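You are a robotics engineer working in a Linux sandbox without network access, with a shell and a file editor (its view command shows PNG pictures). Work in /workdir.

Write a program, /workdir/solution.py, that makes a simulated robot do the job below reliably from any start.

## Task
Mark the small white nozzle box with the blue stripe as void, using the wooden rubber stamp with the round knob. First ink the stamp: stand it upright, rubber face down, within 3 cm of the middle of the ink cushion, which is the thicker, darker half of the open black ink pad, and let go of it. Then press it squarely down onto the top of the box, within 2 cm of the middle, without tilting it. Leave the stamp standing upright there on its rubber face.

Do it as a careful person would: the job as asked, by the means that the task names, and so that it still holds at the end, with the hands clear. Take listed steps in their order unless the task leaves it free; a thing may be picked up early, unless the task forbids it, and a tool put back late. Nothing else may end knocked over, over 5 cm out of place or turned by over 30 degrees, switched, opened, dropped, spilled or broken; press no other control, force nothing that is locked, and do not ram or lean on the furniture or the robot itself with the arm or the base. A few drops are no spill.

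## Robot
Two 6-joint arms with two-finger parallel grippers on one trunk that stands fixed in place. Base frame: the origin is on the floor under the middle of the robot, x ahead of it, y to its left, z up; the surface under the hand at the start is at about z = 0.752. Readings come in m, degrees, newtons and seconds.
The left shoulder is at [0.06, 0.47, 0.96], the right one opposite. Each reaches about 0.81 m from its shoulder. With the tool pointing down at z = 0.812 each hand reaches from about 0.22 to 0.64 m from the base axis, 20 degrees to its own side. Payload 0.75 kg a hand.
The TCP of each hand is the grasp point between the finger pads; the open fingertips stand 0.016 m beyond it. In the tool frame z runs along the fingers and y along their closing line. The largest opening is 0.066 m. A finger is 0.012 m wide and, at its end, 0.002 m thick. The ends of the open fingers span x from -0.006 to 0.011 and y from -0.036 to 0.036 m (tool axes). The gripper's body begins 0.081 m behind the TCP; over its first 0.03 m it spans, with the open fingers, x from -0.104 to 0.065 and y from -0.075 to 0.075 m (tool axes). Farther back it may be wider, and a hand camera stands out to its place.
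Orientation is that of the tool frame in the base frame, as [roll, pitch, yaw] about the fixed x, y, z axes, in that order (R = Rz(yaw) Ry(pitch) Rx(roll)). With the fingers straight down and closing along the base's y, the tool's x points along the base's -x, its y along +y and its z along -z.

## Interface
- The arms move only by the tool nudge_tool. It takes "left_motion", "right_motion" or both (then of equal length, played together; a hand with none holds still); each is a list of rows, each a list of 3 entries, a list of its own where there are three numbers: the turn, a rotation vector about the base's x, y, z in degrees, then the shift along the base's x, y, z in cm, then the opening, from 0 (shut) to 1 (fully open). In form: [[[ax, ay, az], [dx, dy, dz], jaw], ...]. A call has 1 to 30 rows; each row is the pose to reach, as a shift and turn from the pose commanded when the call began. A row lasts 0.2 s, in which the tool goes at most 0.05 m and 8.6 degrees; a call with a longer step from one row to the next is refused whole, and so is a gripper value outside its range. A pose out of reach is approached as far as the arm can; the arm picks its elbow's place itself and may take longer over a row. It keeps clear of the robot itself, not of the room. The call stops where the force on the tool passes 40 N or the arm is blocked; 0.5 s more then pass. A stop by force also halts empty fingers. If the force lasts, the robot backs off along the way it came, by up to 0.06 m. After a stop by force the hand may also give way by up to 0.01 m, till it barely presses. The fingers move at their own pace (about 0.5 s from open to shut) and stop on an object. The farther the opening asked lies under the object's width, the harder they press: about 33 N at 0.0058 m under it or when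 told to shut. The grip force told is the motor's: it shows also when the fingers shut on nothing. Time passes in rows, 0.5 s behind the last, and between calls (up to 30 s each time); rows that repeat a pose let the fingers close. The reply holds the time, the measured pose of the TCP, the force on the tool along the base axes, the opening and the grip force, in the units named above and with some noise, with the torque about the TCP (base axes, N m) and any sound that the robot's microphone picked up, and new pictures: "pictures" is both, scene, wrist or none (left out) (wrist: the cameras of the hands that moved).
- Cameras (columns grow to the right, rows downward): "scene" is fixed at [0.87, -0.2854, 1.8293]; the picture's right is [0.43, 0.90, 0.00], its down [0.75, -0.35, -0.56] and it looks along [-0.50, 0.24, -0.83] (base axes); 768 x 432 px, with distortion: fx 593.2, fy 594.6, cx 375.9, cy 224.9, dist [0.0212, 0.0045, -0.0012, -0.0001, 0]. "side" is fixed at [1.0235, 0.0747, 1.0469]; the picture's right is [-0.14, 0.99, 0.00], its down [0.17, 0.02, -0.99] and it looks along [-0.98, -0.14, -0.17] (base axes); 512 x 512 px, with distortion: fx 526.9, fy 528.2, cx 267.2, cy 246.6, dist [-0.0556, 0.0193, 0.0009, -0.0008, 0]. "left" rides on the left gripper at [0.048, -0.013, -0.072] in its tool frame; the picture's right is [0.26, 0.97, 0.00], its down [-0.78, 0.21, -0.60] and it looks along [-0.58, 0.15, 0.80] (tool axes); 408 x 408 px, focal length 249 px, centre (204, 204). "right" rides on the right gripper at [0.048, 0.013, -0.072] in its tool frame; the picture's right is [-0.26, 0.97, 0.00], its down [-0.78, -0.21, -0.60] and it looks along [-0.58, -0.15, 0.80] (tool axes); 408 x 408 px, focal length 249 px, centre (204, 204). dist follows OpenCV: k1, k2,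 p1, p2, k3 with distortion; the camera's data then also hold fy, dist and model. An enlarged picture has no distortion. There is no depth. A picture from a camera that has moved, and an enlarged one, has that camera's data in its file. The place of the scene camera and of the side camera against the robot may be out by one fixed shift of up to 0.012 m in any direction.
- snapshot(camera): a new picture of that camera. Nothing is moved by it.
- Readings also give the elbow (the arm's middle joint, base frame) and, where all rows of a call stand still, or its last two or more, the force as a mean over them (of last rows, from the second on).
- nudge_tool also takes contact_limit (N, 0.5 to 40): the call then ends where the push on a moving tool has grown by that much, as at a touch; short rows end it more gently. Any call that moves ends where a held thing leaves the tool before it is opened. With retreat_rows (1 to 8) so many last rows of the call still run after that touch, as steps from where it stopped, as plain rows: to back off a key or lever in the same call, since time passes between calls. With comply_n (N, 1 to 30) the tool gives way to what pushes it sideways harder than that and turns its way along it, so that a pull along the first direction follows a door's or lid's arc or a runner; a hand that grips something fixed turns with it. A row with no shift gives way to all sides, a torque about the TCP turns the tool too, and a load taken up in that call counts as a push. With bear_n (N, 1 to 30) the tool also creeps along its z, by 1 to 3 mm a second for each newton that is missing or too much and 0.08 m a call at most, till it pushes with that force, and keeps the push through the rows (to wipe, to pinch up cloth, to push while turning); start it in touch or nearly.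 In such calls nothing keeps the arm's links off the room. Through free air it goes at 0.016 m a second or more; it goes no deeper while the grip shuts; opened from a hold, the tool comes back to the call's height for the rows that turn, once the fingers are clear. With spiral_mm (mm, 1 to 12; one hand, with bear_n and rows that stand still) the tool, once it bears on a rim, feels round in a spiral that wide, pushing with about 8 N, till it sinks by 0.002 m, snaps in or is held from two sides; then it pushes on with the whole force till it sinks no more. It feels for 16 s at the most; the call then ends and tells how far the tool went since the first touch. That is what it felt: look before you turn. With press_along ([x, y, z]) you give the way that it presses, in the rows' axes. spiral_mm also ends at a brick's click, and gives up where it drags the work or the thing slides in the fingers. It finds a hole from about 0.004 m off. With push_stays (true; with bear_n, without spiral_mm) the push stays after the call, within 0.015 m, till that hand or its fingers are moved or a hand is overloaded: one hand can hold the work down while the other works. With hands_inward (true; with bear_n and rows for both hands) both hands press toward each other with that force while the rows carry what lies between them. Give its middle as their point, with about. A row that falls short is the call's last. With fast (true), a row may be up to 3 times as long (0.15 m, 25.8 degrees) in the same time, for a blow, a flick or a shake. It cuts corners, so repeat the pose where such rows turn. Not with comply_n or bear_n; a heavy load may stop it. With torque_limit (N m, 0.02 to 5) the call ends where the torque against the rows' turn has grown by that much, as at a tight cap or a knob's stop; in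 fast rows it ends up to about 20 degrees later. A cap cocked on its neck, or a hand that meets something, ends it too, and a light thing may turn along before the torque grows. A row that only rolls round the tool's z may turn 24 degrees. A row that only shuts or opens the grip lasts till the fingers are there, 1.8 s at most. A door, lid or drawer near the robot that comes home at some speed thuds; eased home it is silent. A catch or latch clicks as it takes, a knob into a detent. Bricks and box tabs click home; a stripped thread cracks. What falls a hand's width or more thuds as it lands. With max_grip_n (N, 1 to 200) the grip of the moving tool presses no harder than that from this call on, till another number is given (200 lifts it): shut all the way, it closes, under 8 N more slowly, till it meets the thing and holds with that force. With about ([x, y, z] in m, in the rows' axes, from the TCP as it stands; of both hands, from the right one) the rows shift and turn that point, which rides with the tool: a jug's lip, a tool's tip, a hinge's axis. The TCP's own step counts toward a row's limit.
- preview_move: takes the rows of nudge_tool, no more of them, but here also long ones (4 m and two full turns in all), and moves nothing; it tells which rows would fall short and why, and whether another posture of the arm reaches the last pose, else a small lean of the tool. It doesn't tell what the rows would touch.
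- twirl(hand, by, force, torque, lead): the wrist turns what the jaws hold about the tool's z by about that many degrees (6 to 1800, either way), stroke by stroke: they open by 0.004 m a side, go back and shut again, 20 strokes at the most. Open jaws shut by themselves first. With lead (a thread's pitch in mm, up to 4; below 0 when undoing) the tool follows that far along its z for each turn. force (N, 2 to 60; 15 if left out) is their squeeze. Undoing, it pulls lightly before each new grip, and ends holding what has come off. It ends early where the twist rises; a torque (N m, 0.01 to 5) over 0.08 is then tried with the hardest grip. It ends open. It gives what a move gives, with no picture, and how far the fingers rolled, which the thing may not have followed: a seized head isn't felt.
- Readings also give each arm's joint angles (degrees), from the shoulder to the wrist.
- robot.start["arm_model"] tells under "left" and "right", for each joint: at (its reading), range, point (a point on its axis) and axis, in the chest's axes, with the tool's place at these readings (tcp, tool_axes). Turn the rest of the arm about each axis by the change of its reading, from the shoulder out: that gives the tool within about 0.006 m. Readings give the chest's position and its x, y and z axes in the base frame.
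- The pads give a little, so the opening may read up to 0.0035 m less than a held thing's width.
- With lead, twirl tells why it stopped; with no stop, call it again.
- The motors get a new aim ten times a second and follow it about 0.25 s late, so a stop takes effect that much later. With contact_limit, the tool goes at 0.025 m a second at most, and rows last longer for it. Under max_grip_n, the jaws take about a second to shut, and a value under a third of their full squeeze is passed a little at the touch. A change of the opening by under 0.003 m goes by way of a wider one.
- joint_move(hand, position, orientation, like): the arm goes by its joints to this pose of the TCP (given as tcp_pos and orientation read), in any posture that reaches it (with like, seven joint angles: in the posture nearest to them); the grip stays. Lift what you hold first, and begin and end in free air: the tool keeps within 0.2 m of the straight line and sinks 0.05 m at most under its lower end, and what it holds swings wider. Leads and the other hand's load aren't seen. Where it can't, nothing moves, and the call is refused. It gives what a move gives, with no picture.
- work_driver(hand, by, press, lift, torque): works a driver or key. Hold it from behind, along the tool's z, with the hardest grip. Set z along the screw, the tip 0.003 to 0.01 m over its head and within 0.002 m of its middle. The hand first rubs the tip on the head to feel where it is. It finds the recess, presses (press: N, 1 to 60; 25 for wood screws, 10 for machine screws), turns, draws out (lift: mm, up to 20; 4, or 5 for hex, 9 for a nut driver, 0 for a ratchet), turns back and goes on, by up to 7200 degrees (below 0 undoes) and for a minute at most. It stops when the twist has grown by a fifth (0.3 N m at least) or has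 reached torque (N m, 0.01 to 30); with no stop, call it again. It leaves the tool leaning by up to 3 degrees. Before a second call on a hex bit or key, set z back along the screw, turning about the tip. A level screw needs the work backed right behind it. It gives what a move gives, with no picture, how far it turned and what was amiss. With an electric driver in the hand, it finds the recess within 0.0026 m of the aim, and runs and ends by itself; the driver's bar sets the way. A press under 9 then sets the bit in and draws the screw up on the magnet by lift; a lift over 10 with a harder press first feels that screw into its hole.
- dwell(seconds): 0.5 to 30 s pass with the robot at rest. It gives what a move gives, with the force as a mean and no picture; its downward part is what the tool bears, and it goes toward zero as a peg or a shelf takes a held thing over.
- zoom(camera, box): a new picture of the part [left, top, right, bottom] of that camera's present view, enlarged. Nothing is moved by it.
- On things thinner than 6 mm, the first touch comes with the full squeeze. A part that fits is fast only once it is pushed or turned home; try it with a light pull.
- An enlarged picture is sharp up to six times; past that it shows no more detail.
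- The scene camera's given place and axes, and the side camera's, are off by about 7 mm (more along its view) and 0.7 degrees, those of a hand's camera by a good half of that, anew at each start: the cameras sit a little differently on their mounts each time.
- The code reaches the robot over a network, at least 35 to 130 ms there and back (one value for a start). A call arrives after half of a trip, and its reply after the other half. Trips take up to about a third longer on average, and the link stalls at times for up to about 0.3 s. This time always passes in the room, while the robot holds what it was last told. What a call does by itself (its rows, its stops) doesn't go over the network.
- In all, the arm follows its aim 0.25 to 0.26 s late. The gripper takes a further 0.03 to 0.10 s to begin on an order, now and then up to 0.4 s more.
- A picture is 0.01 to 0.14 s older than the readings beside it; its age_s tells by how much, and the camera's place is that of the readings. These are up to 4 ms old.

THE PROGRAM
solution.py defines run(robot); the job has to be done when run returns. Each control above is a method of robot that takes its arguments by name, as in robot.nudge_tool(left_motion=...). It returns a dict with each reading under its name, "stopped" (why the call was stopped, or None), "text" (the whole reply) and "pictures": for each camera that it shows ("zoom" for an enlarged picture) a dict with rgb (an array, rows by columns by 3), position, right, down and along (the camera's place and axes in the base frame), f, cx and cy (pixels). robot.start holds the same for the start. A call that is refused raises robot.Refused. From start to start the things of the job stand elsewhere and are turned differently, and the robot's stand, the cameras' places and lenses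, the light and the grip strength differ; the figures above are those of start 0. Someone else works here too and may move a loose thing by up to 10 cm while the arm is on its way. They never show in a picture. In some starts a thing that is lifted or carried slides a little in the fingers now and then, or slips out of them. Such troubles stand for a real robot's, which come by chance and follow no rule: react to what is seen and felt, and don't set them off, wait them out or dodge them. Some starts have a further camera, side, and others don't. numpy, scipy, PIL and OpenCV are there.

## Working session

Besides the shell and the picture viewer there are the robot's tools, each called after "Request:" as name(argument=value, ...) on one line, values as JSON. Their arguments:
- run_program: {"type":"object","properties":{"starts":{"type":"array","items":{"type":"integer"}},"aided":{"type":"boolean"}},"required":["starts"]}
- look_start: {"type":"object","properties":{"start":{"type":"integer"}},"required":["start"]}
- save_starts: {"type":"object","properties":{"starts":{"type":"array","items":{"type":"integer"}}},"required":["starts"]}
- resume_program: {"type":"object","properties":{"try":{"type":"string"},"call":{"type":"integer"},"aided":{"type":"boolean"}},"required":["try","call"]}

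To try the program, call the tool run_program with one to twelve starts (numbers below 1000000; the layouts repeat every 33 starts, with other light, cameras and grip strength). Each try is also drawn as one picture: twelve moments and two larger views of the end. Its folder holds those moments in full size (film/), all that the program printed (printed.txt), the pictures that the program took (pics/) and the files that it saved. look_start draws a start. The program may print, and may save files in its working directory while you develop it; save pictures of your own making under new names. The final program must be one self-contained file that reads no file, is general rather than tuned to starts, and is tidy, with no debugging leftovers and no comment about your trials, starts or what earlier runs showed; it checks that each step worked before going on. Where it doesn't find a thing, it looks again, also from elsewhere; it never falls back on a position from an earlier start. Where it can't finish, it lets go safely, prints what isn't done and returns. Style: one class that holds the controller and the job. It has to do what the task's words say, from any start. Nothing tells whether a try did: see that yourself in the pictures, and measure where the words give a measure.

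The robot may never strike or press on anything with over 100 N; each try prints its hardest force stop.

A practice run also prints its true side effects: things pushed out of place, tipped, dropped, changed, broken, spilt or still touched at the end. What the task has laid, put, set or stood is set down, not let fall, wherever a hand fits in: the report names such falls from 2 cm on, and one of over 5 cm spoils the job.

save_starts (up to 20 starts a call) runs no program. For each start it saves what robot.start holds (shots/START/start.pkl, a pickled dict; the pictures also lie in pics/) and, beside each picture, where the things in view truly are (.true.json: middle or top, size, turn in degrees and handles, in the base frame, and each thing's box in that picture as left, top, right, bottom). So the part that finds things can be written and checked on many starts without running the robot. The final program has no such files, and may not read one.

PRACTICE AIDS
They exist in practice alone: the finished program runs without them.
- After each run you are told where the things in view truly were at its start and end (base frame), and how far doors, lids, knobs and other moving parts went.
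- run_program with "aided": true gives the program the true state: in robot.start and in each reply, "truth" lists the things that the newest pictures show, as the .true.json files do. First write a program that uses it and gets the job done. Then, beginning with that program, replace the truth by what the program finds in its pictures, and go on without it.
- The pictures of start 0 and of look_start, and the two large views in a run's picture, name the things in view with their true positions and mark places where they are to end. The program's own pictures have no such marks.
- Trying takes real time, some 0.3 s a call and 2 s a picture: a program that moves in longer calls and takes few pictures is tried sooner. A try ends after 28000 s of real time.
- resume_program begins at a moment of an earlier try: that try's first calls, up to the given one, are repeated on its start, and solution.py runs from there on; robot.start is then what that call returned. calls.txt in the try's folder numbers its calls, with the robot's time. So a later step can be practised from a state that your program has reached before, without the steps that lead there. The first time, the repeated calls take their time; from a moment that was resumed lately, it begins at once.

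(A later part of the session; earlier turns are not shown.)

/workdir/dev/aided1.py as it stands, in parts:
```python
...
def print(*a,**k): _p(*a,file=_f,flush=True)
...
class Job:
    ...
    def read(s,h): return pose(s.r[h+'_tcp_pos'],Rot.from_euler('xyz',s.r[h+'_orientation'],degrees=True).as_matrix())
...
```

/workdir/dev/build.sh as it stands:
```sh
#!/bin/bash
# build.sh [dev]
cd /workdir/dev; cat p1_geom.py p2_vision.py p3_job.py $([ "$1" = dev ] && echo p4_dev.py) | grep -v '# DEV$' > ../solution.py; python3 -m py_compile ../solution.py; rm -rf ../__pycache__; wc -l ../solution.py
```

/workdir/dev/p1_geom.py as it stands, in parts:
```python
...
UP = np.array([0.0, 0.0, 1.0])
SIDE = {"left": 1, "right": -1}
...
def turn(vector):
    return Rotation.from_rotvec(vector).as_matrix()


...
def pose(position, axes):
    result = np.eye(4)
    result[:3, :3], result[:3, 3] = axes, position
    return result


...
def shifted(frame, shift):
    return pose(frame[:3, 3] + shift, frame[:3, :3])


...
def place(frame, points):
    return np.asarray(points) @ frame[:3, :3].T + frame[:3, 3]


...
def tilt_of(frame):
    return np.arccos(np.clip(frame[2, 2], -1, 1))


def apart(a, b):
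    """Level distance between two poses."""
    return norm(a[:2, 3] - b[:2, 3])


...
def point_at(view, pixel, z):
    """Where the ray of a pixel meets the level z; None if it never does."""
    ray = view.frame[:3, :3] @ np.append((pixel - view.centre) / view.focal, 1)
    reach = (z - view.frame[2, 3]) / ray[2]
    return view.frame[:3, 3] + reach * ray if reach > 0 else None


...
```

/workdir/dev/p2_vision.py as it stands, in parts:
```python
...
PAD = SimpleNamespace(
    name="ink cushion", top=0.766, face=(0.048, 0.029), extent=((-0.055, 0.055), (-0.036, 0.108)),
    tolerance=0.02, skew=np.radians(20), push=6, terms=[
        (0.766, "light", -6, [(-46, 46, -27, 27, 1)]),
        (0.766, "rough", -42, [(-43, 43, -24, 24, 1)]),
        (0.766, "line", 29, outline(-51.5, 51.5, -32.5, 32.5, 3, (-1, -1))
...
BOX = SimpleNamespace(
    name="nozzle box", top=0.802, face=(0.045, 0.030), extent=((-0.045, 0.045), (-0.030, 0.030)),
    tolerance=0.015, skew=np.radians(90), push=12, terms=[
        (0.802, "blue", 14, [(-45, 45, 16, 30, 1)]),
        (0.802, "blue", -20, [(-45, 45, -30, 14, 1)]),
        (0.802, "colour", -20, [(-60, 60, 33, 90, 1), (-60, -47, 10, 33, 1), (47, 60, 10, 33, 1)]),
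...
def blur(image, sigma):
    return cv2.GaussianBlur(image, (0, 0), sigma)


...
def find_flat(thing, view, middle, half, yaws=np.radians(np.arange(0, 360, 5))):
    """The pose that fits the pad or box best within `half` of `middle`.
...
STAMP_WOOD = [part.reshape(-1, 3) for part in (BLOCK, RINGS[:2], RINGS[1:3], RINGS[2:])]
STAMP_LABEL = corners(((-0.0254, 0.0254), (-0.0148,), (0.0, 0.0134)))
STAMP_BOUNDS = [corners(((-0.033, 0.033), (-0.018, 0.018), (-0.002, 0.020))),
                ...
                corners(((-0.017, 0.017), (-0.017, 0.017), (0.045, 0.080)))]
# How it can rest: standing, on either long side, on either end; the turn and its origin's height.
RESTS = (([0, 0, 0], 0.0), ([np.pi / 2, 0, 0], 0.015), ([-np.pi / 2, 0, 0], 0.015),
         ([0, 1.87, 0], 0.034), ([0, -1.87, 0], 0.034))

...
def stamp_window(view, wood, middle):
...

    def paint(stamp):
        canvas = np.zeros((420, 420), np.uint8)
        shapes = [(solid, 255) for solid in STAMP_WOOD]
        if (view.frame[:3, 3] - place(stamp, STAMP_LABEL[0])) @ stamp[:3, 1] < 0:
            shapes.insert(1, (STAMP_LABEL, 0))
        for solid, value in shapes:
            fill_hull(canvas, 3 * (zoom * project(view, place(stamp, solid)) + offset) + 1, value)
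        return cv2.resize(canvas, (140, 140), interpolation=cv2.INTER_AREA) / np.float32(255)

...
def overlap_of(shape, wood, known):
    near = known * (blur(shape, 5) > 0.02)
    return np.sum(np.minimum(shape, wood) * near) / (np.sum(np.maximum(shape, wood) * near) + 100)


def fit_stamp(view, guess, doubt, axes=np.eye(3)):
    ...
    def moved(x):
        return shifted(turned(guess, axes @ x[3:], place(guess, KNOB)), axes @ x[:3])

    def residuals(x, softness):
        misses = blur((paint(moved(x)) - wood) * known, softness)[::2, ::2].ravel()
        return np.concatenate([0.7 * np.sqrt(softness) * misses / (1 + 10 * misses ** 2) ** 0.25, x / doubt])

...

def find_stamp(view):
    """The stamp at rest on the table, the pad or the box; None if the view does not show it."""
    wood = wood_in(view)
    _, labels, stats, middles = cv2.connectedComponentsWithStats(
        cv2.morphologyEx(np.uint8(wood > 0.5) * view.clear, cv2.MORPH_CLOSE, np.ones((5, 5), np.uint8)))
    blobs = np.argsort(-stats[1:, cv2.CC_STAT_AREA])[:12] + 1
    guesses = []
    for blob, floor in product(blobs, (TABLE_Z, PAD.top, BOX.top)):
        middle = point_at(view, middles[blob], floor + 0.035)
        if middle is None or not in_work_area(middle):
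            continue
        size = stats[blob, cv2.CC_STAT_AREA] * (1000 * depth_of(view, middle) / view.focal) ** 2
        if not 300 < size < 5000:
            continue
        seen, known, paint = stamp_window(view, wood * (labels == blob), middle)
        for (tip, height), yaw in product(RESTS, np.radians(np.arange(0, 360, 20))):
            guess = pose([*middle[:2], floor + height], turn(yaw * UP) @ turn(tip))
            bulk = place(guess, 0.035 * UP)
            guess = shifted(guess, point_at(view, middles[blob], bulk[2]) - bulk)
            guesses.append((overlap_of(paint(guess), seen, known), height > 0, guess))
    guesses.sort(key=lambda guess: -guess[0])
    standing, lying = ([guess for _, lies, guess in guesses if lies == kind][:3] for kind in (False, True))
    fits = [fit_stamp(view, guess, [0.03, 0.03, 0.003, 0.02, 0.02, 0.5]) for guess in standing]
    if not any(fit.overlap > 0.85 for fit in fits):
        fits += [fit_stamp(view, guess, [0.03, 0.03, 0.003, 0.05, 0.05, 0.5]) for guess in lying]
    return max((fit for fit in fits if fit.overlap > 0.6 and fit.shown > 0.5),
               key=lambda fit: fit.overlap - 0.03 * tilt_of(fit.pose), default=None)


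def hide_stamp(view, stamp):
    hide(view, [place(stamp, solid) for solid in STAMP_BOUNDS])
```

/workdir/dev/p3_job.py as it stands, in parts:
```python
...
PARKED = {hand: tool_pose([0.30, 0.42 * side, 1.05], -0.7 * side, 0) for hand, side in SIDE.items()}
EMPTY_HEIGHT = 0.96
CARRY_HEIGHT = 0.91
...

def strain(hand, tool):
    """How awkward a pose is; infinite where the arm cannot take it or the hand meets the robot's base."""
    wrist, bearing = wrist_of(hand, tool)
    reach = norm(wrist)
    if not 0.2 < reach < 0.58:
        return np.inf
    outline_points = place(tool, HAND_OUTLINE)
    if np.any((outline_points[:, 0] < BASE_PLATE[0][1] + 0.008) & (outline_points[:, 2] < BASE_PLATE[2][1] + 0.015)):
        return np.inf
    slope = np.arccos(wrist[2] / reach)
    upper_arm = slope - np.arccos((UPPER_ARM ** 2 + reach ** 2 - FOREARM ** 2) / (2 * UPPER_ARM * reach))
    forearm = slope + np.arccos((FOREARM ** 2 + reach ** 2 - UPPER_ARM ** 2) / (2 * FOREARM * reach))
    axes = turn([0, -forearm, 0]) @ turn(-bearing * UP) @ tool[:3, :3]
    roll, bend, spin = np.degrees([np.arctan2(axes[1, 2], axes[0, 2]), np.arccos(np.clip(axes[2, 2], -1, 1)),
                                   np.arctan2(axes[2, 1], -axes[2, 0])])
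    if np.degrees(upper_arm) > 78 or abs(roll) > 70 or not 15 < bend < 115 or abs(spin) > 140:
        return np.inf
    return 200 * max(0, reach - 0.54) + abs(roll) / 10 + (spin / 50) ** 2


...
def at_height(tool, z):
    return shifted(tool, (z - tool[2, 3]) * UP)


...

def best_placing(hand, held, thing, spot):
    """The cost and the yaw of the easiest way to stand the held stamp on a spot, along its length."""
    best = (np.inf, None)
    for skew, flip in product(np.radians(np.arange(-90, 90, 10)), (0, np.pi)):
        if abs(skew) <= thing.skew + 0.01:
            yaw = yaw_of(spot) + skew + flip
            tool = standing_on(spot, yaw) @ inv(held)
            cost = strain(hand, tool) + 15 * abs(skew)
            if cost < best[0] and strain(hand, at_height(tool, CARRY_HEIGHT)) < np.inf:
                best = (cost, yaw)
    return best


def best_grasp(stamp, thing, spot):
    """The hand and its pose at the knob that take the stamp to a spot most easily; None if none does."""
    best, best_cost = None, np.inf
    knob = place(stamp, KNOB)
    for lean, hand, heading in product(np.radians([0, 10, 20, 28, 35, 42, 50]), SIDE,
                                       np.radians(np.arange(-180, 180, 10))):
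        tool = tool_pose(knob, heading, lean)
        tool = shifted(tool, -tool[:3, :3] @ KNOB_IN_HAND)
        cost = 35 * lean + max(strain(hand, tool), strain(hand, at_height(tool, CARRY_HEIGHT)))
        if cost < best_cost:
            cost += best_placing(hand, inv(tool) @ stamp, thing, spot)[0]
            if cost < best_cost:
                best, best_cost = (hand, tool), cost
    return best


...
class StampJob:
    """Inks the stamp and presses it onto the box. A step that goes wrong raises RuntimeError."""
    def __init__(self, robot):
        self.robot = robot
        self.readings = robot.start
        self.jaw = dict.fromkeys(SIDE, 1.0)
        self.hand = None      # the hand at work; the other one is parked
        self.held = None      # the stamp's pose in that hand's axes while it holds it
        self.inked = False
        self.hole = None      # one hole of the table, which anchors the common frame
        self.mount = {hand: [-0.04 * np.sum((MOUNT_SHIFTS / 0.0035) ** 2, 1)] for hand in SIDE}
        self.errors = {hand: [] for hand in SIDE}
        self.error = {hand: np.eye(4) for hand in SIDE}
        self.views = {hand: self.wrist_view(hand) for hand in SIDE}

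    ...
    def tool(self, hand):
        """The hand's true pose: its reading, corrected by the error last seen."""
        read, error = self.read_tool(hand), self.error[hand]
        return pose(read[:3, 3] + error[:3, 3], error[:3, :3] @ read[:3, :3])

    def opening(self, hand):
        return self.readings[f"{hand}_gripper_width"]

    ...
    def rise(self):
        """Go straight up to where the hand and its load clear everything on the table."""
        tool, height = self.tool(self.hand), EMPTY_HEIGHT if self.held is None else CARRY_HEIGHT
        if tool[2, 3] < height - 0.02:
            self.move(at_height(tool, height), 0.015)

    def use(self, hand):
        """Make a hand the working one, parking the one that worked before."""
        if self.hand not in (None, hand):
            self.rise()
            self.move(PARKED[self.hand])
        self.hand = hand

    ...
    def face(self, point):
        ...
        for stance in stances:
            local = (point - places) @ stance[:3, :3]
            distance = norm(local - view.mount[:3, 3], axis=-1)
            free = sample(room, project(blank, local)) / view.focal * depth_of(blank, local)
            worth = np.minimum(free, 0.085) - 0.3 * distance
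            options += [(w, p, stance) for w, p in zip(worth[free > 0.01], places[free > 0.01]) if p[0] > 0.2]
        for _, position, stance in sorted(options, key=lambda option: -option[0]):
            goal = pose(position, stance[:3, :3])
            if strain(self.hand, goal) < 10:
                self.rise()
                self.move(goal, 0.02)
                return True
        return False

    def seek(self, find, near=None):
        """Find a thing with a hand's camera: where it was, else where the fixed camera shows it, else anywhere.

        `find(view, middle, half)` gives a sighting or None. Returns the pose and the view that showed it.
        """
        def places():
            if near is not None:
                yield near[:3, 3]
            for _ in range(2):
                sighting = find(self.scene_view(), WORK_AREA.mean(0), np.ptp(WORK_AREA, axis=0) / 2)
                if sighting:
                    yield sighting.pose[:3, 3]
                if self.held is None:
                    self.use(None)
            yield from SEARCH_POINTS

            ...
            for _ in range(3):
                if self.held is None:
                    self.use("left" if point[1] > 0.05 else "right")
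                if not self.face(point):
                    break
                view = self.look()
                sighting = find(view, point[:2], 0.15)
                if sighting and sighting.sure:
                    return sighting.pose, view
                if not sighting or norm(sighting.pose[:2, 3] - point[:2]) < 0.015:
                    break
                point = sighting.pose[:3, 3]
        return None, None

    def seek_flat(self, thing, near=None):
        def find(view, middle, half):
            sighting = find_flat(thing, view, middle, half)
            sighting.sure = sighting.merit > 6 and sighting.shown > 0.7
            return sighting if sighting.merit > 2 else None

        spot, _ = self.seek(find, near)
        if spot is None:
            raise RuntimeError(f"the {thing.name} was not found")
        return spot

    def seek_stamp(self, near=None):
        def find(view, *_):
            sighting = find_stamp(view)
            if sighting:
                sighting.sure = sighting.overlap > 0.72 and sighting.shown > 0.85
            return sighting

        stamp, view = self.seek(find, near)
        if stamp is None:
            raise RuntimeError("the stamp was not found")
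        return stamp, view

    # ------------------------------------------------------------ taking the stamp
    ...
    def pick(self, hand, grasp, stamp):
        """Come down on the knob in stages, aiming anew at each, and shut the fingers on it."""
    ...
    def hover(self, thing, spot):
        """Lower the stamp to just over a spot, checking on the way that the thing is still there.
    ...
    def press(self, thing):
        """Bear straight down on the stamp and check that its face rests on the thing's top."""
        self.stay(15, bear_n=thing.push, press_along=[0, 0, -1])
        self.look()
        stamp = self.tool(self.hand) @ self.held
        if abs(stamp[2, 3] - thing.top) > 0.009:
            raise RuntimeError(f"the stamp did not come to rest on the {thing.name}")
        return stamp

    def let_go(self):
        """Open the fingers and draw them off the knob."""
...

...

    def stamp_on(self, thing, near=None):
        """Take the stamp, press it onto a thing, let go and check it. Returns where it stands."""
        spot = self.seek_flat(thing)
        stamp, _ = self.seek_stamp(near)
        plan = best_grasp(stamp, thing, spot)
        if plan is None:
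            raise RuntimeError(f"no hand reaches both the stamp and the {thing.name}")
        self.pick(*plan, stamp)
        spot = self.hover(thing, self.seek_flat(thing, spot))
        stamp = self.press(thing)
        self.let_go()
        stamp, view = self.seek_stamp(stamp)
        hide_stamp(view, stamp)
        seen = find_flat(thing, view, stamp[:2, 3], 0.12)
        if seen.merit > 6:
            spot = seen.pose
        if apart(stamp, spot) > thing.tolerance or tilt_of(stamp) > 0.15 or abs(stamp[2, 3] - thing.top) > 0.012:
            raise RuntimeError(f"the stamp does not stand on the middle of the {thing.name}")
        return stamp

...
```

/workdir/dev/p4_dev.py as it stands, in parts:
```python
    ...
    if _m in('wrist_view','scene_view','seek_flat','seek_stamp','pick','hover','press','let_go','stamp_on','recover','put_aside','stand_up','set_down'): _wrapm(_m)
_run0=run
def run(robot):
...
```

Request:
run_program(starts=[0], aided=true)

```text
start 0: the program ran to its end; ended at 55 s after 23 calls; force stops 0; side effects: stamp is still touched; picture: runs/007_start0/film.png
truly, at the start (base frame, m): rubber stamp middle [0.39, 0.2, 0.791], turned -90.0 degrees; ink pad top [0.377, 0.015, 0.766], turned 117.0 degrees; nozzle box middle [0.391, -0.207, 0.777], turned -44.0 degrees; ink pad middle [0.345, -0.001, 0.76], turned 117.0 degrees; probe switch middle [0.44, 0.308, 0.789], turned to -0.0 degrees (shut 0.0, open 60.0); laser height probe middle [0.496, 0.308, 0.767], turned 0.0 degrees
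truly, at the end (base frame, m): rubber stamp middle [0.418, 0.098, 0.903], turned -66.0 degrees; ink pad top [0.377, 0.015, 0.766], turned 117.0 degrees; nozzle box middle [0.391, -0.207, 0.777], turned -44.0 degrees; ink pad middle [0.345, -0.001, 0.76], turned 117.0 degrees; probe switch middle [0.44, 0.308, 0.789], turned to -0.0 degrees (shut 0.0, open 60.0); laser height probe middle [0.496, 0.308, 0.767], turned 0.0 degrees; pendant stop button middle [0.561, 0.371, 0.836], slid to 0.0 (shut 0.0, open 0.006); pendant enabling button middle [0.505, 0.395, 0.796], slid to -0.0 (shut 0.0, open 0.003); RUN key middle [0.489, 0.484, 0.812], slid to -0.0 (shut 0.0, open 0.002); pendant mode switch middle [0.651, 0.438, 0.826], turned to 0.0 degrees (shut 0.0, open 60.0); HOLD key middle [0.471, 0.506, 0.812], slid to -0.0 (shut 0.0, open 0.002); SPEED key middle [0.511, 0.502, 0.812], slid to -0.0 (shut 0.0, open 0.002); teach pendant middle [0.506, 0.538, 0.785], turned -142.0 degrees; GAS key middle [0.453, 0.529, 0.812], slid to -0.0 (shut 0.0, open 0.002); REC key middle [0.494, 0.524, 0.812], slid to -0.0 (shut 0.0, open 0.002)
truly, parts that move: probe switch turns from 0 (shut) to 60 (open) degrees: -0 at the start, -0 to -0 on the way, -0 at the end; GAS key slides from 0 (shut) to 2 (open) mm: -0 at the start, -0 to -0 on the way, -0 at the end; CLEAR key slides from 0 (shut) to 2 (open) mm: -0 at the start, -0 to -0 on the way, -0 at the end; HOLD key slides from 0 (shut) to 2 (open) mm: -0 at the start, -0 to -0 on the way, -0 at the end; RUN key slides from 0 (shut) to 2 (open) mm: -0 at the start, -0 to -0 on the way, -0 at the end; DEL key slides from 0 (shut) to 2 (open) mm: -0 at the start, -0 to -0 on the way, -0 at the end; HOME key slides from 0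 (shut) to 2 (open) mm: -0 at the start, -0 to -0 on the way, -0 at the end; REC key slides from 0 (shut) to 2 (open) mm: -0 at the start, -0 to -0 on the way, -0 at the end
EXC RuntimeError("the ink cushion is out of this hold's reach")
calls 23 views 11 cpu 16
```

```bash
cd /workdir; cat runs/007_start0/trace.txt
```

```text
    view0 l grid 119 err [-3,-5,-1] [-5,2,2]
    view1 r grid 85 err [12,6,0] [-2,-3,5]
  #1 t5.8 l n16 d[37,308,-33] -> [303,424,1055] F[8,-4,5] w66.0   
  #2 t9.4 r n15 d[-34,-280,-7] -> [291,-426,1052] F[11,3,3] w65.9   
STAMP_ON ink cushion
SEEK_FLAT ink cushion
  #3 zoom {'camera': 'scene', 'box': [69, 115, 723, 432]}
    view2 scene (435, 768, 3)
    find_flat ion h0.52 [377,27,766] y115 t0.0 m13.3 sh1.00 TRUE [377,15,766] y117.0 tNone (2.8s)
  #4 t17.1 r n21 d[34,428,-91] -> [321,-1,959] F[-12,-21,-6] w65.9   
  #5 t17.8 r n1 d[0,0,0] -> [321,0,959] F[-12,-20,-6] w65.9   
    view3 r grid 61 err [10,4,-2] [-2,-4,6]
    find_flat ion h0.15 [386,18,766] y115 t0.0 m22.4 sh1.00 TRUE [377,15,766] y117.0 tNone (0.7s)
SEEK_STAMP
  #6 zoom {'camera': 'scene', 'box': [69, 115, 723, 432]}
    view4 scene (435, 768, 3)
    find_stamp [413,189,802] y88 t0.4 ov0.85 sh1.00 TRUE [390,200,791] y-90.0 t0 (1.7s)
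  #7 t25.8 r n21 d[-30,-424,93] -> [294,-420,1053] F[11,4,4] w65.9   
  #8 t29.4 l n15 d[134,-250,-94] -> [436,178,959] F[-16,14,-4] w66.0   
  #9 t30.1 l n1 d[0,0,0] -> [436,177,959] F[-15,14,-3] w66.0   
    view5 l grid 82 err [1,-5,-4] [-5,0,2]
    find_stamp [398,202,752] y90 t0.0 ov0.91 sh1.00 TRUE [390,200,791] y-90.0 t0 (1.3s)
    best_grasp left head-60 lean0 (0.2s)
PICK
  #10 t34.8 l n8 d[-36,27,5] -> [400,202,952] F[14,-13,1] w66.0   
  #11 t36.2 l n4 d[0,2,-38] -> [397,206,917] F[12,-10,-1] w66.0   
  #12 t37.0 l n1 d[0,0,0] -> [397,206,917] F[7,-5,-2] w66.0   
    view6 l grid 83 err [1,-6,-1] [-5,0,3]
    fit_stamp [399,202,753] y92 t0.6 ov0.90 sh1.00 TRUE [390,200,791] y-90.0 t0 (0.2s)
  #13 t39.6 l n5 d[2,-1,-65] -> [401,203,865] F[2,-2,5] w66.0   
  #14 t40.8 l n3 d[-2,2,-12] -> [399,206,853] F[2,-2,5] w66.0   
  #15 t41.6 l n1 d[0,0,0] -> [399,206,853] F[1,-2,5] w66.0   
    view7 l grid 63 err [2,-6,0] [-5,-1,4]
    fit_stamp [399,202,753] y91 t0.8 ov0.91 sh1.00 TRUE [390,200,791] y-90.0 t0 (0.3s)
  #16 t44.0 l n4 d[-1,-1,-42] -> [398,206,812] F[3,-1,4] w66.0   
  #17 t44.7 l n1 d[0,0,0] -> [398,206,812] F[1,-1,5] w66.0   
    view8 l grid 38 err [2,-6,0] [-5,-1,4]
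    fit_stamp [399,202,752] y91 t1.1 ov0.90 sh1.00 TRUE [390,200,791] y-90.0 t0 (0.3s)
  #18 t46.7 l n3 d[0,0,0] -> [398,205,811] F[3,-1,9] w27.4   
  #19 t47.5 l n1 d[0,0,0] -> [398,205,811] F[3,-2,8] w27.4   
    view9 l grid 22 err [2,-5,0] [-5,-1,4]
    fit_stamp [401,202,751] y91 t1.8 ov0.90 sh0.83 TRUE [391,200,791] y-90.0 t0 (0.4s)
  #20 t50.5 l n9 d[0,0,99] -> [394,209,891] F[1,-1,-8] w27.3   
  #21 t51.9 l n4 d[4,-4,19] -> [399,203,910] F[0,-2,-9] w27.3   
SEEK_FLAT ink cushion
  #22 t54.5 l n10 d[25,-100,0] -> [427,104,923] F[-14,16,-4] w27.3   
  #23 t55.2 l n1 d[0,0,0] -> [427,104,923] F[-13,14,-4] w27.3   
    view10 l grid 38 err [-1,-5,-1] [-5,0,2]
    fit_stamp [428,100,861] y115 t3.4 ov0.89 sh0.82 TRUE [418,98,903] y-66.0 t2 (0.2s)
    find_flat ion h0.15 [386,18,766] y115 t0.0 m13.8 sh0.99 TRUE [377,15,766] y117.0 tNone (0.9s)
HOVER ink cushion
Traceback (most recent call last):
  File "solution.py", line 983, in run
    try: _run0(_Bot(robot))
         ~~~~~^^^^^^^^^^^^^
  File "solution.py", line 930, in run
    StampJob(robot).run()
    ~~~~~~~~~~~~~~~~~~~^^
  File "solution.py", line 924, in run
    stamp = self.stamp_on(PAD)
  File "solution.py", line 971, in g
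    r=f(s,*a,**k)
  File "solution.py", line 908, in stamp_on
    spot = self.hover(thing, self.seek_flat(thing, spot))
  File "solution.py", line 971, in g
    r=f(s,*a,**k)
  File "solution.py", line 864, in hover
    raise RuntimeError(f"the {thing.name} is out of this hold's reach")
RuntimeError: the ink cushion is out of this hold's reach
```

```bash
cd /workdir/dev; python3 - <<'EOF'
s=open('p2_vision.py').read()
s=s.replace('''    def paint(stamp):
        canvas = np.zeros((420, 420), np.uint8)
        shapes = [(solid, 255) for solid in STAMP_WOOD]
        if (view.frame[:3, 3] - place(stamp, STAMP_LABEL[0])) @ stamp[:3, 1] < 0:
            shapes.insert(1, (STAMP_LABEL, 0))
''','''    def paint(stamp, labelled):
        canvas = np.zeros((420, 420), np.uint8)
        shapes = [(solid, 255) for solid in STAMP_WOOD]
        across = (view.frame[:3, 3] - stamp[:3, 3]) @ stamp[:3, 1]
        if labelled and abs(across) > STAMP_LABEL[0, 1]:
            shapes.insert(1, (STAMP_LABEL * [1, np.sign(across), 1], 0))
''').replace("(-0.0148,)","(0.0148,)")
a=s.index('    def residuals(x, softness):'); b=s.index('def find_stamp')
s=s[:a]+'''    def residuals(x, softness, labelled):
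        misses = blur((paint(moved(x), labelled) - wood) * known, softness)[::2, ::2].ravel()
        return np.concatenate([0.7 * np.sqrt(softness) * misses / (1 + 10 * misses ** 2) ** 0.25, x / doubt])

    def slopes(x, softness, labelled):
        steps = np.diag([0.0003] * 3 + [0.006] * 3) * softness
        return np.array([(residuals(x + step, softness, labelled) - residuals(x - step, softness, labelled))
                         / (2 * step.sum()) for step in steps]).T

    fits = []
    for labelled in (True, False):
        x = np.zeros(6)
        for softness in (4.0, 1.0):
            result = least_squares(residuals, x, slopes, args=(softness, labelled),
                                   x_scale=[0.003] * 3 + [0.06] * 3, max_nfev=12, ftol=2e-3)
            x = result.x
        fits.append((result.cost, moved(x), labelled))
    _, stamp, labelled = min(fits, key=lambda fit: fit[0])
    shape = paint(stamp, labelled)
    return SimpleNamespace(pose=stamp, overlap=overlap_of(shape, wood, known),
                           shown=np.sum(shape * known) / (np.sum(shape) + 1))


'''+s[b:]
s=s.replace('''# How it can rest: standing, on either long side, on either end; the turn and its origin's height.
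RESTS = (([0, 0, 0], 0.0), ([np.pi / 2, 0, 0], 0.015), ([-np.pi / 2, 0, 0], 0.015),
         ([0, 1.87, 0], 0.034), ([0, -1.87, 0], 0.034))''','''# How it can rest (standing, on a long side, on an end), at any yaw, with its origin over the floor.
RESTS = [pose(height * UP, turn(yaw * UP) @ turn(tip))
         for tip, height, sweep in (([0, 0, 0], 0.0, 180), ([np.pi / 2, 0, 0], 0.015, 360), ([0, 1.87, 0], 0.034, 360))
         for yaw in np.radians(np.arange(0, sweep, 20))]''')
s=s.replace('''        for (tip, height), yaw in product(RESTS, np.radians(np.arange(0, 360, 20))):
            guess = pose([*middle[:2], floor + height], turn(yaw * UP) @ turn(tip))
            bulk = place(guess, 0.035 * UP)
            guess = shifted(guess, point_at(view, middles[blob], bulk[2]) - bulk)
            guesses.append((overlap_of(paint(guess), seen, known), height > 0, guess))
''','''        for rest in RESTS:
            bulk = place(rest, 0.035 * UP)
            guess = shifted(rest, point_at(view, middles[blob], floor + bulk[2]) - bulk)
            guesses.append((overlap_of(paint(guess, True), seen, known), rest[2, 3] > 0, guess))
''').replace("lies == kind][:3]","lies == kind][:2]")
s=s.replace("""Fit the stamp's outline; `doubt` tells how far the knob may shift and turn along `axes`.\"\"\"""","""Fit the stamp's outline; `doubt` tells how far the knob may shift and turn along `axes`.

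    The white label is on one long side only, so the side in view is tried with and without it.
    \"\"\"""")
open('p2_vision.py','w').write(s)
s=open('p3_job.py').read()
s=s.replace("def strain(hand, tool):","def strain(hand, tool, margin=0.0):").replace("if not 0.2 < reach < 0.58:","if not 0.2 < reach < 0.595 - margin:")
s=s.replace("def best_placing(hand, held, thing, spot):","def best_placing(hand, held, thing, spot, margin=0.0):").replace("cost = strain(hand, tool) + 15 * abs(skew)","cost = strain(hand, tool, margin) + 15 * abs(skew)")
s=s.replace("max(strain(hand, tool), strain(hand, at_height(tool, CARRY_HEIGHT)))","max(strain(hand, tool, 0.02), strain(hand, at_height(tool, CARRY_HEIGHT)))").replace("inv(tool) @ stamp, thing, spot)[0]","inv(tool) @ stamp, thing, spot, 0.025)[0]")
s=s.replace("strain(hand, at_height(tool, CARRY_HEIGHT)) < np.inf","strain(hand, at_height(tool, CARRY_HEIGHT), margin / 2) < np.inf")
s=s.replace("200 * max(0, reach - 0.54)","250 * max(0, reach - 0.53)").replace("strain(self.hand, goal) < 10","strain(self.hand, goal) < 13")
open('p3_job.py','w').write(s)
EOF
./build.sh dev
```

```text
995 ../solution.py
```

Request:
run_program(starts=[0], aided=true)

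```text
start 0: the program ran to its end; ended at 174 s after 72 calls; force stops 0; side effects: none; picture: runs/008_start0/film.png
truly, at the start (base frame, m): rubber stamp middle [0.39, 0.2, 0.791], turned -90.0 degrees; ink pad top [0.377, 0.015, 0.766], turned 117.0 degrees; nozzle box middle [0.391, -0.207, 0.777], turned -44.0 degrees; ink pad middle [0.345, -0.001, 0.76], turned 117.0 degrees; probe switch middle [0.44, 0.308, 0.789], turned to -0.0 degrees (shut 0.0, open 60.0); laser height probe middle [0.496, 0.308, 0.767], turned 0.0 degrees
truly, at the end (base frame, m): rubber stamp middle [0.395, -0.209, 0.841], turned -45.0 degrees; ink pad top [0.377, 0.015, 0.766], turned 117.0 degrees; nozzle box middle [0.391, -0.207, 0.777], turned -44.0 degrees; GAS key middle [0.453, 0.529, 0.812], slid to -0.0 (shut 0.0, open 0.002); CLEAR key middle [0.436, 0.551, 0.812], slid to -0.0 (shut 0.0, open 0.002); HOLD key middle [0.471, 0.506, 0.812], slid to -0.0 (shut 0.0, open 0.002); RUN key middle [0.489, 0.484, 0.812], slid to -0.0 (shut 0.0, open 0.002); probe switch middle [0.44, 0.308, 0.789], turned to -0.0 degrees (shut 0.0, open 60.0); DEL key middle [0.476, 0.547, 0.812], slid to -0.0 (shut 0.0, open 0.002); HOME key middle [0.459, 0.569, 0.812], slid to -0.0 (shut 0.0, open 0.002); REC key middle [0.494, 0.524, 0.812], slid to -0.0 (shut 0.0, open 0.002); pendant enabling button middle [0.505, 0.395, 0.796], slid to -0.0 (shut 0.0, open 0.003); SPEED key middle [0.511, 0.502, 0.812], slid to -0.0 (shut 0.0, open 0.002); pendant stop button middle [0.561, 0.371, 0.836], slid to 0.0 (shut 0.0, open 0.006); Y plus key middle [0.499, 0.564, 0.812], slid to -0.0 (shut 0.0, open 0.002); Z plus key middle [0.482, 0.587, 0.812], slid to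 -0.0 (shut 0.0, open 0.002)
truly, parts that move: probe switch turns from 0 (shut) to 60 (open) degrees: -0 at the start, -0 to -0 on the way, -0 at the end; GAS key slides from 0 (shut) to 2 (open) mm: -0 at the start, -0 to -0 on the way, -0 at the end; CLEAR key slides from 0 (shut) to 2 (open) mm: -0 at the start, -0 to -0 on the way, -0 at the end; HOLD key slides from 0 (shut) to 2 (open) mm: -0 at the start, -0 to -0 on the way, -0 at the end; RUN key slides from 0 (shut) to 2 (open) mm: -0 at the start, -0 to -0 on the way, -0 at the end; DEL key slides from 0 (shut) to 2 (open) mm: -0 at the start, -0 to -0 on the way, -0 at the end; HOME key slides from 0 (shut) to 2 (open) mm: -0 at the start, -0 to -0 on the way, -0 at the end; REC key slides from 0 (shut) to 2 (open) mm: -0 at the start, -0 to -0 on the way, -0 at the end
calls 72 views 29 cpu 52
```

```bash
cd /workdir; sed -n '/^HOVER/,$p' $(ls -d runs/*_start0 | tail -1)/trace.txt | cut -c1-230
```

```text
HOVER ink cushion
  #23 t60.4 l n10 d[-15,-103,-12] -> [389,22,908] F[-12,19,-3] w27.2   
  #24 t62.1 l n6 d[-1,-1,-49] -> [389,18,862] F[1,0,4] w27.2   
  #25 t62.9 l n1 d[0,0,0] -> [389,18,862] F[0,1,4] w27.2   
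    view11 l grid 30 err [0,-6,2] [-5,1,3]
    fit_stamp [387,14,804] y114 t0.9 ov0.91 sh0.85 TRUE [378,12,845] y-66.0 t1 (0.6s)
    find_flat ion h0.01 [386,18,766] y-65 t0.0 m4.5 sh0.41 TRUE [377,15,766] y117.0 tNone (0.2s)
  #26 t65.5 l n4 d[0,4,-28] -> [388,22,836] F[2,-2,5] w27.2   
  #27 t66.3 l n1 d[0,0,0] -> [388,22,836] F[2,-2,4] w27.2   
    view12 l grid 23 err [-1,-6,2] [-5,1,3]
    fit_stamp [386,19,778] y115 t1.4 ov0.91 sh0.85 TRUE [378,17,819] y-65.0 t0 (0.5s)
    find_flat ion h0.01 [386,18,766] y-65 t0.0 m7.2 sh0.36 TRUE [377,15,766] y117.0 tNone (0.2s)
PRESS ink cushion
  #28 t70.9 l n15 d[0,0,0] -> [390,20,822] F[4,-5,9] w27.2   {'bear_n': 6, 'press_along': [0, 0, -1]}
  #29 t71.7 l n1 d[0,0,0] -> [390,20,822] F[4,-6,9] w27.2   
    view13 l grid 21 err [-1,-6,2] [-5,1,3]
    fit_stamp [388,16,765] y115 t1.4 ov0.91 sh0.85 TRUE [380,15,805] y-65.0 t0 (0.3s)
LET_GO
  #30 t73.9 l n3 d[0,0,0] -> [388,22,818] F[0,-1,4] w66.1   
  #31 t75.5 l n5 d[-8,8,69] -> [378,34,861] F[0,-1,-8] w66.1   
  #32 t76.8 l n4 d[2,-4,26] -> [380,29,888] F[0,0,-7] w66.1   
  #33 t78.4 l n5 d[0,0,69] -> [382,27,956] F[0,0,-7] w66.1   
SEEK_STAMP
  #34 t83.0 l n20 d[-81,400,91] -> [303,423,1071] F[8,-3,3] w66.1   
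  #35 t87.7 r n21 d[45,414,-92] -> [338,-10,960] F[-12,-20,-5] w65.9   
  #36 t88.5 r n1 d[0,0,0] -> [338,-10,960] F[-11,-19,-6] w65.9   
    view14 r grid 65 err [10,5,-2] [-2,-4,6]
    find_stamp [387,17,767] y116 t0.3 ov0.89 sh1.00 TRUE [380,15,805] y-65.0 t0 (1.4s)
    find_flat ion h0.12 [387,20,766] y115 t0.0 m18.6 sh0.51 TRUE [377,15,766] y117.0 tNone (1.7s)
STAMP_ON nozzle box
SEEK_FLAT nozzle box
  #37 zoom {'camera': 'scene', 'box': [69, 115, 723, 432]}
    view15 scene (435, 768, 3)
    find_flat box h0.52 [392,-195,802] y-45 t0.0 m14.0 sh1.00 TRUE [391,-207,777] y-44.0 t0 (3.3s)
  #38 t99.0 r n12 d[-15,-209,3] -> [320,-217,960] F[10,12,2] w65.9   
  #39 t99.8 r n1 d[0,0,0] -> [320,-217,960] F[10,11,2] w65.9   
    view16 r grid 85 err [10,5,-3] [-3,-3,7]
    find_flat box h0.15 [398,-204,802] y-45 t0.0 m11.9 sh1.00 TRUE [391,-207,777] y-44.0 t0 (0.9s)
SEEK_STAMP
  #40 t104.3 r n11 d[17,209,3] -> [338,-13,966] F[-12,-19,-6] w65.9   
  #41 t105.1 r n1 d[0,0,0] -> [338,-12,966] F[-12,-20,-6] w65.9   
    view17 r grid 71 err [10,6,-4] [-2,-4,6]
    find_stamp [387,17,767] y116 t0.1 ov0.89 sh1.00 TRUE [380,15,805] y-65.0 t0 (1.3s)
    best_grasp right head50 lean20 (0.6s)
PICK
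  #42 t109.2 r n5 d[20,0,-2] -> [355,-10,946] F[13,21,2] w65.9   
  #43 t110.4 r n3 d[3,-3,-22] -> [359,-14,926] F[12,20,1] w65.9   
  #44 t111.2 r n1 d[0,0,0] -> [359,-14,926] F[11,18,1] w65.9   
    view18 r grid 73 err [8,6,-3] [-3,-4,6]
    fit_stamp [387,16,767] y115 t0.4 ov0.90 sh1.00 TRUE [380,15,805] y-65.0 t0 (0.3s)
  #45 t113.7 r n5 d[13,16,-59] -> [369,0,884] F[-7,-11,3] w65.9   
  #46 t114.9 r n3 d[3,2,-17] -> [374,2,865] F[-12,-19,0] w65.9   
  #47 t115.7 r n1 d[0,0,0] -> [374,2,865] F[-12,-17,2] w65.9   
    view19 r grid 42 err [8,7,-3] [-3,-4,7]
    fit_stamp [388,16,766] y115 t0.6 ov0.90 sh1.00 TRUE [380,15,805] y-65.0 t0 (0.5s)
  #48 t118.0 r n4 d[8,10,-37] -> [380,10,827] F[-10,-16,4] w65.9   
  #49 t118.7 r n1 d[0,0,0] -> [381,11,828] F[-9,-15,3] w65.9   
    view20 r grid 28 err [7,7,-2] [-2,-4,7]
    fit_stamp [388,17,765] y115 t0.6 ov0.89 sh1.00 TRUE [380,15,805] y-65.0 t0 (0.6s)
  #50 t121.1 r n3 d[0,0,0] -> [382,12,828] F[-7,-11,2] w27.3   
  #51 t121.8 r n1 d[0,0,0] -> [382,12,828] F[-8,-10,1] w27.3   
    view21 r grid 16 err [7,6,-2] [-2,-4,7]
    fit_stamp [390,17,766] y115 t2.1 ov0.89 sh0.88 TRUE [381,15,805] y-65.0 t0 (0.7s)
  #52 t125.0 r n8 d[0,0,84] -> [381,10,885] F[-2,-2,-10] w27.3   
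  #53 t126.4 r n4 d[1,2,27] -> [383,13,912] F[3,6,-7] w27.3   
SEEK_FLAT nozzle box
  #54 t131.7 r n24 d[67,-303,-1] -> [451,-285,930] F[8,4,-4] w27.3   
  #55 t132.5 r n1 d[0,0,0] -> [451,-285,930] F[10,4,-4] w27.3   
    view22 r grid 37 err [6,4,-5] [-4,-3,7]
    fit_stamp [456,-279,864] y123 t2.5 ov0.89 sh0.89 TRUE [448,-284,905] y-57.0 t2 (0.6s)
    find_flat box h0.15 [401,-207,802] y-45 t0.0 m5.4 sh0.89 TRUE [391,-207,777] y-44.0 t0 (1.0s)
  #56 zoom {'camera': 'scene', 'box': [69, 115, 723, 432]}
    view23 scene (435, 768, 3)
    find_flat box h0.52 [392,-198,802] y-45 t0.0 m8.4 sh0.86 TRUE [391,-207,777] y-44.0 t0 (3.5s)
  #57 t141.2 r n12 d[35,62,-15] -> [484,-226,924] F[-18,-7,-4] w27.3   
  #58 t142.0 r n1 d[0,0,0] -> [484,-226,924] F[-17,-6,-2] w27.3   
    view24 r grid 30 err [6,4,-7] [-3,-3,6]
    fit_stamp [491,-219,857] y163 t3.8 ov0.89 sh0.89 TRUE [483,-224,897] y-16.0 t2 (0.5s)
    find_flat box h0.15 [401,-207,802] y-45 t0.0 m10.6 sh0.86 TRUE [391,-207,777] y-44.0 t0 (0.9s)
HOVER nozzle box
  #59 t146.3 r n9 d[-88,16,-7] -> [398,-208,908] F[16,8,-2] w27.3   
  #60 t147.4 r n3 d[-2,-2,-4] -> [394,-209,904] F[15,10,-2] w27.3   
  #61 t148.2 r n1 d[0,0,0] -> [394,-209,904] F[14,9,-2] w27.3   
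    view25 r grid 32 err [6,4,-5] [-3,-3,7]
    fit_stamp [401,-206,837] y136 t1.0 ov0.88 sh0.88 TRUE [392,-209,879] y-44.0 t2 (0.5s)
    find_flat box h0.01 [401,-204,802] y-45 t0.0 m1.6 sh0.49 TRUE [391,-207,777] y-44.0 t0 (0.1s)
  #62 t150.8 r n4 d[1,-1,-24] -> [398,-209,895] F[4,2,6] w27.3   
  #63 t152.2 r n4 d[-2,-1,-15] -> [395,-212,879] F[0,-2,4] w27.3   
  #64 t152.9 r n1 d[0,0,0] -> [395,-212,878] F[0,-2,4] w27.3   
    view26 r grid 26 err [6,4,-5] [-3,-3,7]
    fit_stamp [401,-208,812] y135 t1.3 ov0.88 sh0.88 TRUE [393,-212,854] y-45.0 t1 (0.6s)
    find_flat box h0.01 [401,-204,802] y-45 t0.0 m4.7 sh0.33 TRUE [391,-207,777] y-44.0 t0 (0.1s)
PRESS nozzle box
  #65 t157.7 r n15 d[0,0,0] -> [398,-209,865] F[-1,-2,16] w27.3   {'bear_n': 12, 'press_along': [0, 0, -1]}
  #66 t158.5 r n1 d[0,0,0] -> [398,-209,865] F[-2,-1,15] w27.3   
    view27 r grid 18 err [5,4,-5] [-3,-3,7]
    fit_stamp [405,-205,798] y135 t2.2 ov0.87 sh0.88 TRUE [396,-208,840] y-45.0 t1 (0.4s)
LET_GO
  #67 t160.5 r n3 d[0,0,0] -> [396,-211,856] F[3,1,6] w65.9   
  #68 t162.1 r n5 d[-6,-21,66] -> [385,-234,905] F[-1,1,-10] w65.9   
  #69 t163.7 r n5 d[0,0,60] -> [387,-233,965] F[-2,0,-9] w65.9   
SEEK_STAMP
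  #70 t166.2 r n10 d[-48,4,0] -> [343,-228,973] F[10,8,0] w65.9   
  #71 t167.0 r n1 d[0,0,0] -> [343,-228,973] F[10,7,-1] w65.9   
    view28 r grid 78 err [10,5,-3] [-4,-3,6]
    find_stamp [403,-206,802] y136 t0.1 ov0.89 sh1.00 TRUE [395,-209,841] y-45.0 t0 (1.6s)
    find_flat box h0.12 [400,-203,802] y-40 t0.0 m4.0 sh0.41 TRUE [391,-207,777] y-44.0 t0 (1.8s)
  #72 t174.1 r n12 d[-53,-197,80] -> [288,-424,1054] F[0,1,-10] w65.9   
```

```bash
cd /workdir/dev; python3 - <<'EOF'
s=open('p3_job.py').read()
a=s.index('    def stamp_on(self'); 
s=s[:a]+'''    def stamp_on(self, thing):
        """Take the stamp, press it onto a thing, let go, and check how it stands."""
        if self.held is None:
            spot = self.seek_flat(thing)
            stamp, _ = self.seek_stamp()
            if tilt_of(stamp) > 0.5:
                raise RuntimeError("the stamp lies on its side")
            plan = best_grasp(stamp, thing, spot)
            if plan is None:
                raise RuntimeError(f"no hand reaches both the stamp and the {thing.name}")
            self.pick(*plan, stamp)
        spot = self.hover(thing, self.seek_flat(thing))
        self.press(thing)
        self.let_go()
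        stamp, view = self.seek_stamp()
        hide_stamp(view, stamp)
        seen = find_flat(thing, view, stamp[:2, 3], 0.12)
        if seen.merit > 6:
            spot = seen.pose
        if apart(stamp, spot) > thing.tolerance or tilt_of(stamp) > 0.15 or abs(stamp[2, 3] - thing.top) > 0.012:
            raise RuntimeError(f"the stamp does not stand on the middle of the {thing.name}")

    def recover(self):
        """Back off after a setback, keeping the stamp if it is still in the fingers."""
        if self.hand is None:
            return
        if self.held is not None and self.opening(self.hand) > 0.012:
            self.rise()
            return
        if self.held is not None:
            self.inked = False
            self.last_seen.pop("stamp", None)
        self.let_go()

    def run(self):
        for attempt in range(ATTEMPTS):
            try:
                if attempt:
                    self.recover()
                else:
                    for hand in (*SIDE, None):
                        self.use(hand)
                if not self.inked:
                    self.stamp_on(PAD)
                    self.inked = True
                self.stamp_on(BOX)
                self.use(None)
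                return
            except (RuntimeError, self.robot.Refused) as trouble:
                print(f"Setback: {trouble}")


def run(robot):
    StampJob(robot).run()
'''
s=s.replace("EMPTY_HEIGHT = 0.96","ATTEMPTS = 3\nEMPTY_HEIGHT = 0.96")
s=s.replace("        self.inked = False\n        self.hole","        self.inked = False\n        self.last_seen = {}\n        self.hole")
s=s.replace("def seek(self, find, near=None):","def seek(self, name, find):").replace('''            if near is not None:
                yield near[:3, 3]
''','''            if name in self.last_seen:
                yield self.last_seen[name][:3, 3]
''').replace('''                    return sighting.pose, view
''','''                    self.last_seen[name] = sighting.pose
                    return sighting.pose, view
''').replace("        return None, None\n",'''        raise RuntimeError(f"the {name} was not found")\n''')
s=s.replace("def seek_flat(self, thing, near=None):","def seek_flat(self, thing):").replace('''        spot, _ = self.seek(find, near)
        if spot is None:
            raise RuntimeError(f"the {thing.name} was not found")
        return spot
''','''        return self.seek(thing.name, find)[0]
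''').replace("def seek_stamp(self, near=None):","def seek_stamp(self):").replace('''        stamp, view = self.seek(find, near)
        if stamp is None:
            raise RuntimeError("the stamp was not found")
        return stamp, view
''','''        return self.seek("stamp", find)
''').replace('''        stamp = self.tool(self.hand) @ self.held
        if abs(''','''        stamp = self.last_seen["stamp"] = self.tool(self.hand) @ self.held
        if abs(''').replace('''on the {thing.name}")
        return stamp
''','''on the {thing.name}")
''').replace("sighting.merit > 6 and","sighting.merit > 5 and")
open('p3_job.py','w').write(s)
s=open('p4_dev.py').read()
s=s.replace("_run0=run","_print0=print\ndef print(*a,**k):\n    if 'file' not in k and _F[0]: _print0('!!',*a,file=_F[0],flush=True)\n    _print0(*a,**k)\n_run0=run")
open('p4_dev.py','w').write(s)
EOF
./build.sh dev
```

```text
1018 ../solution.py
```

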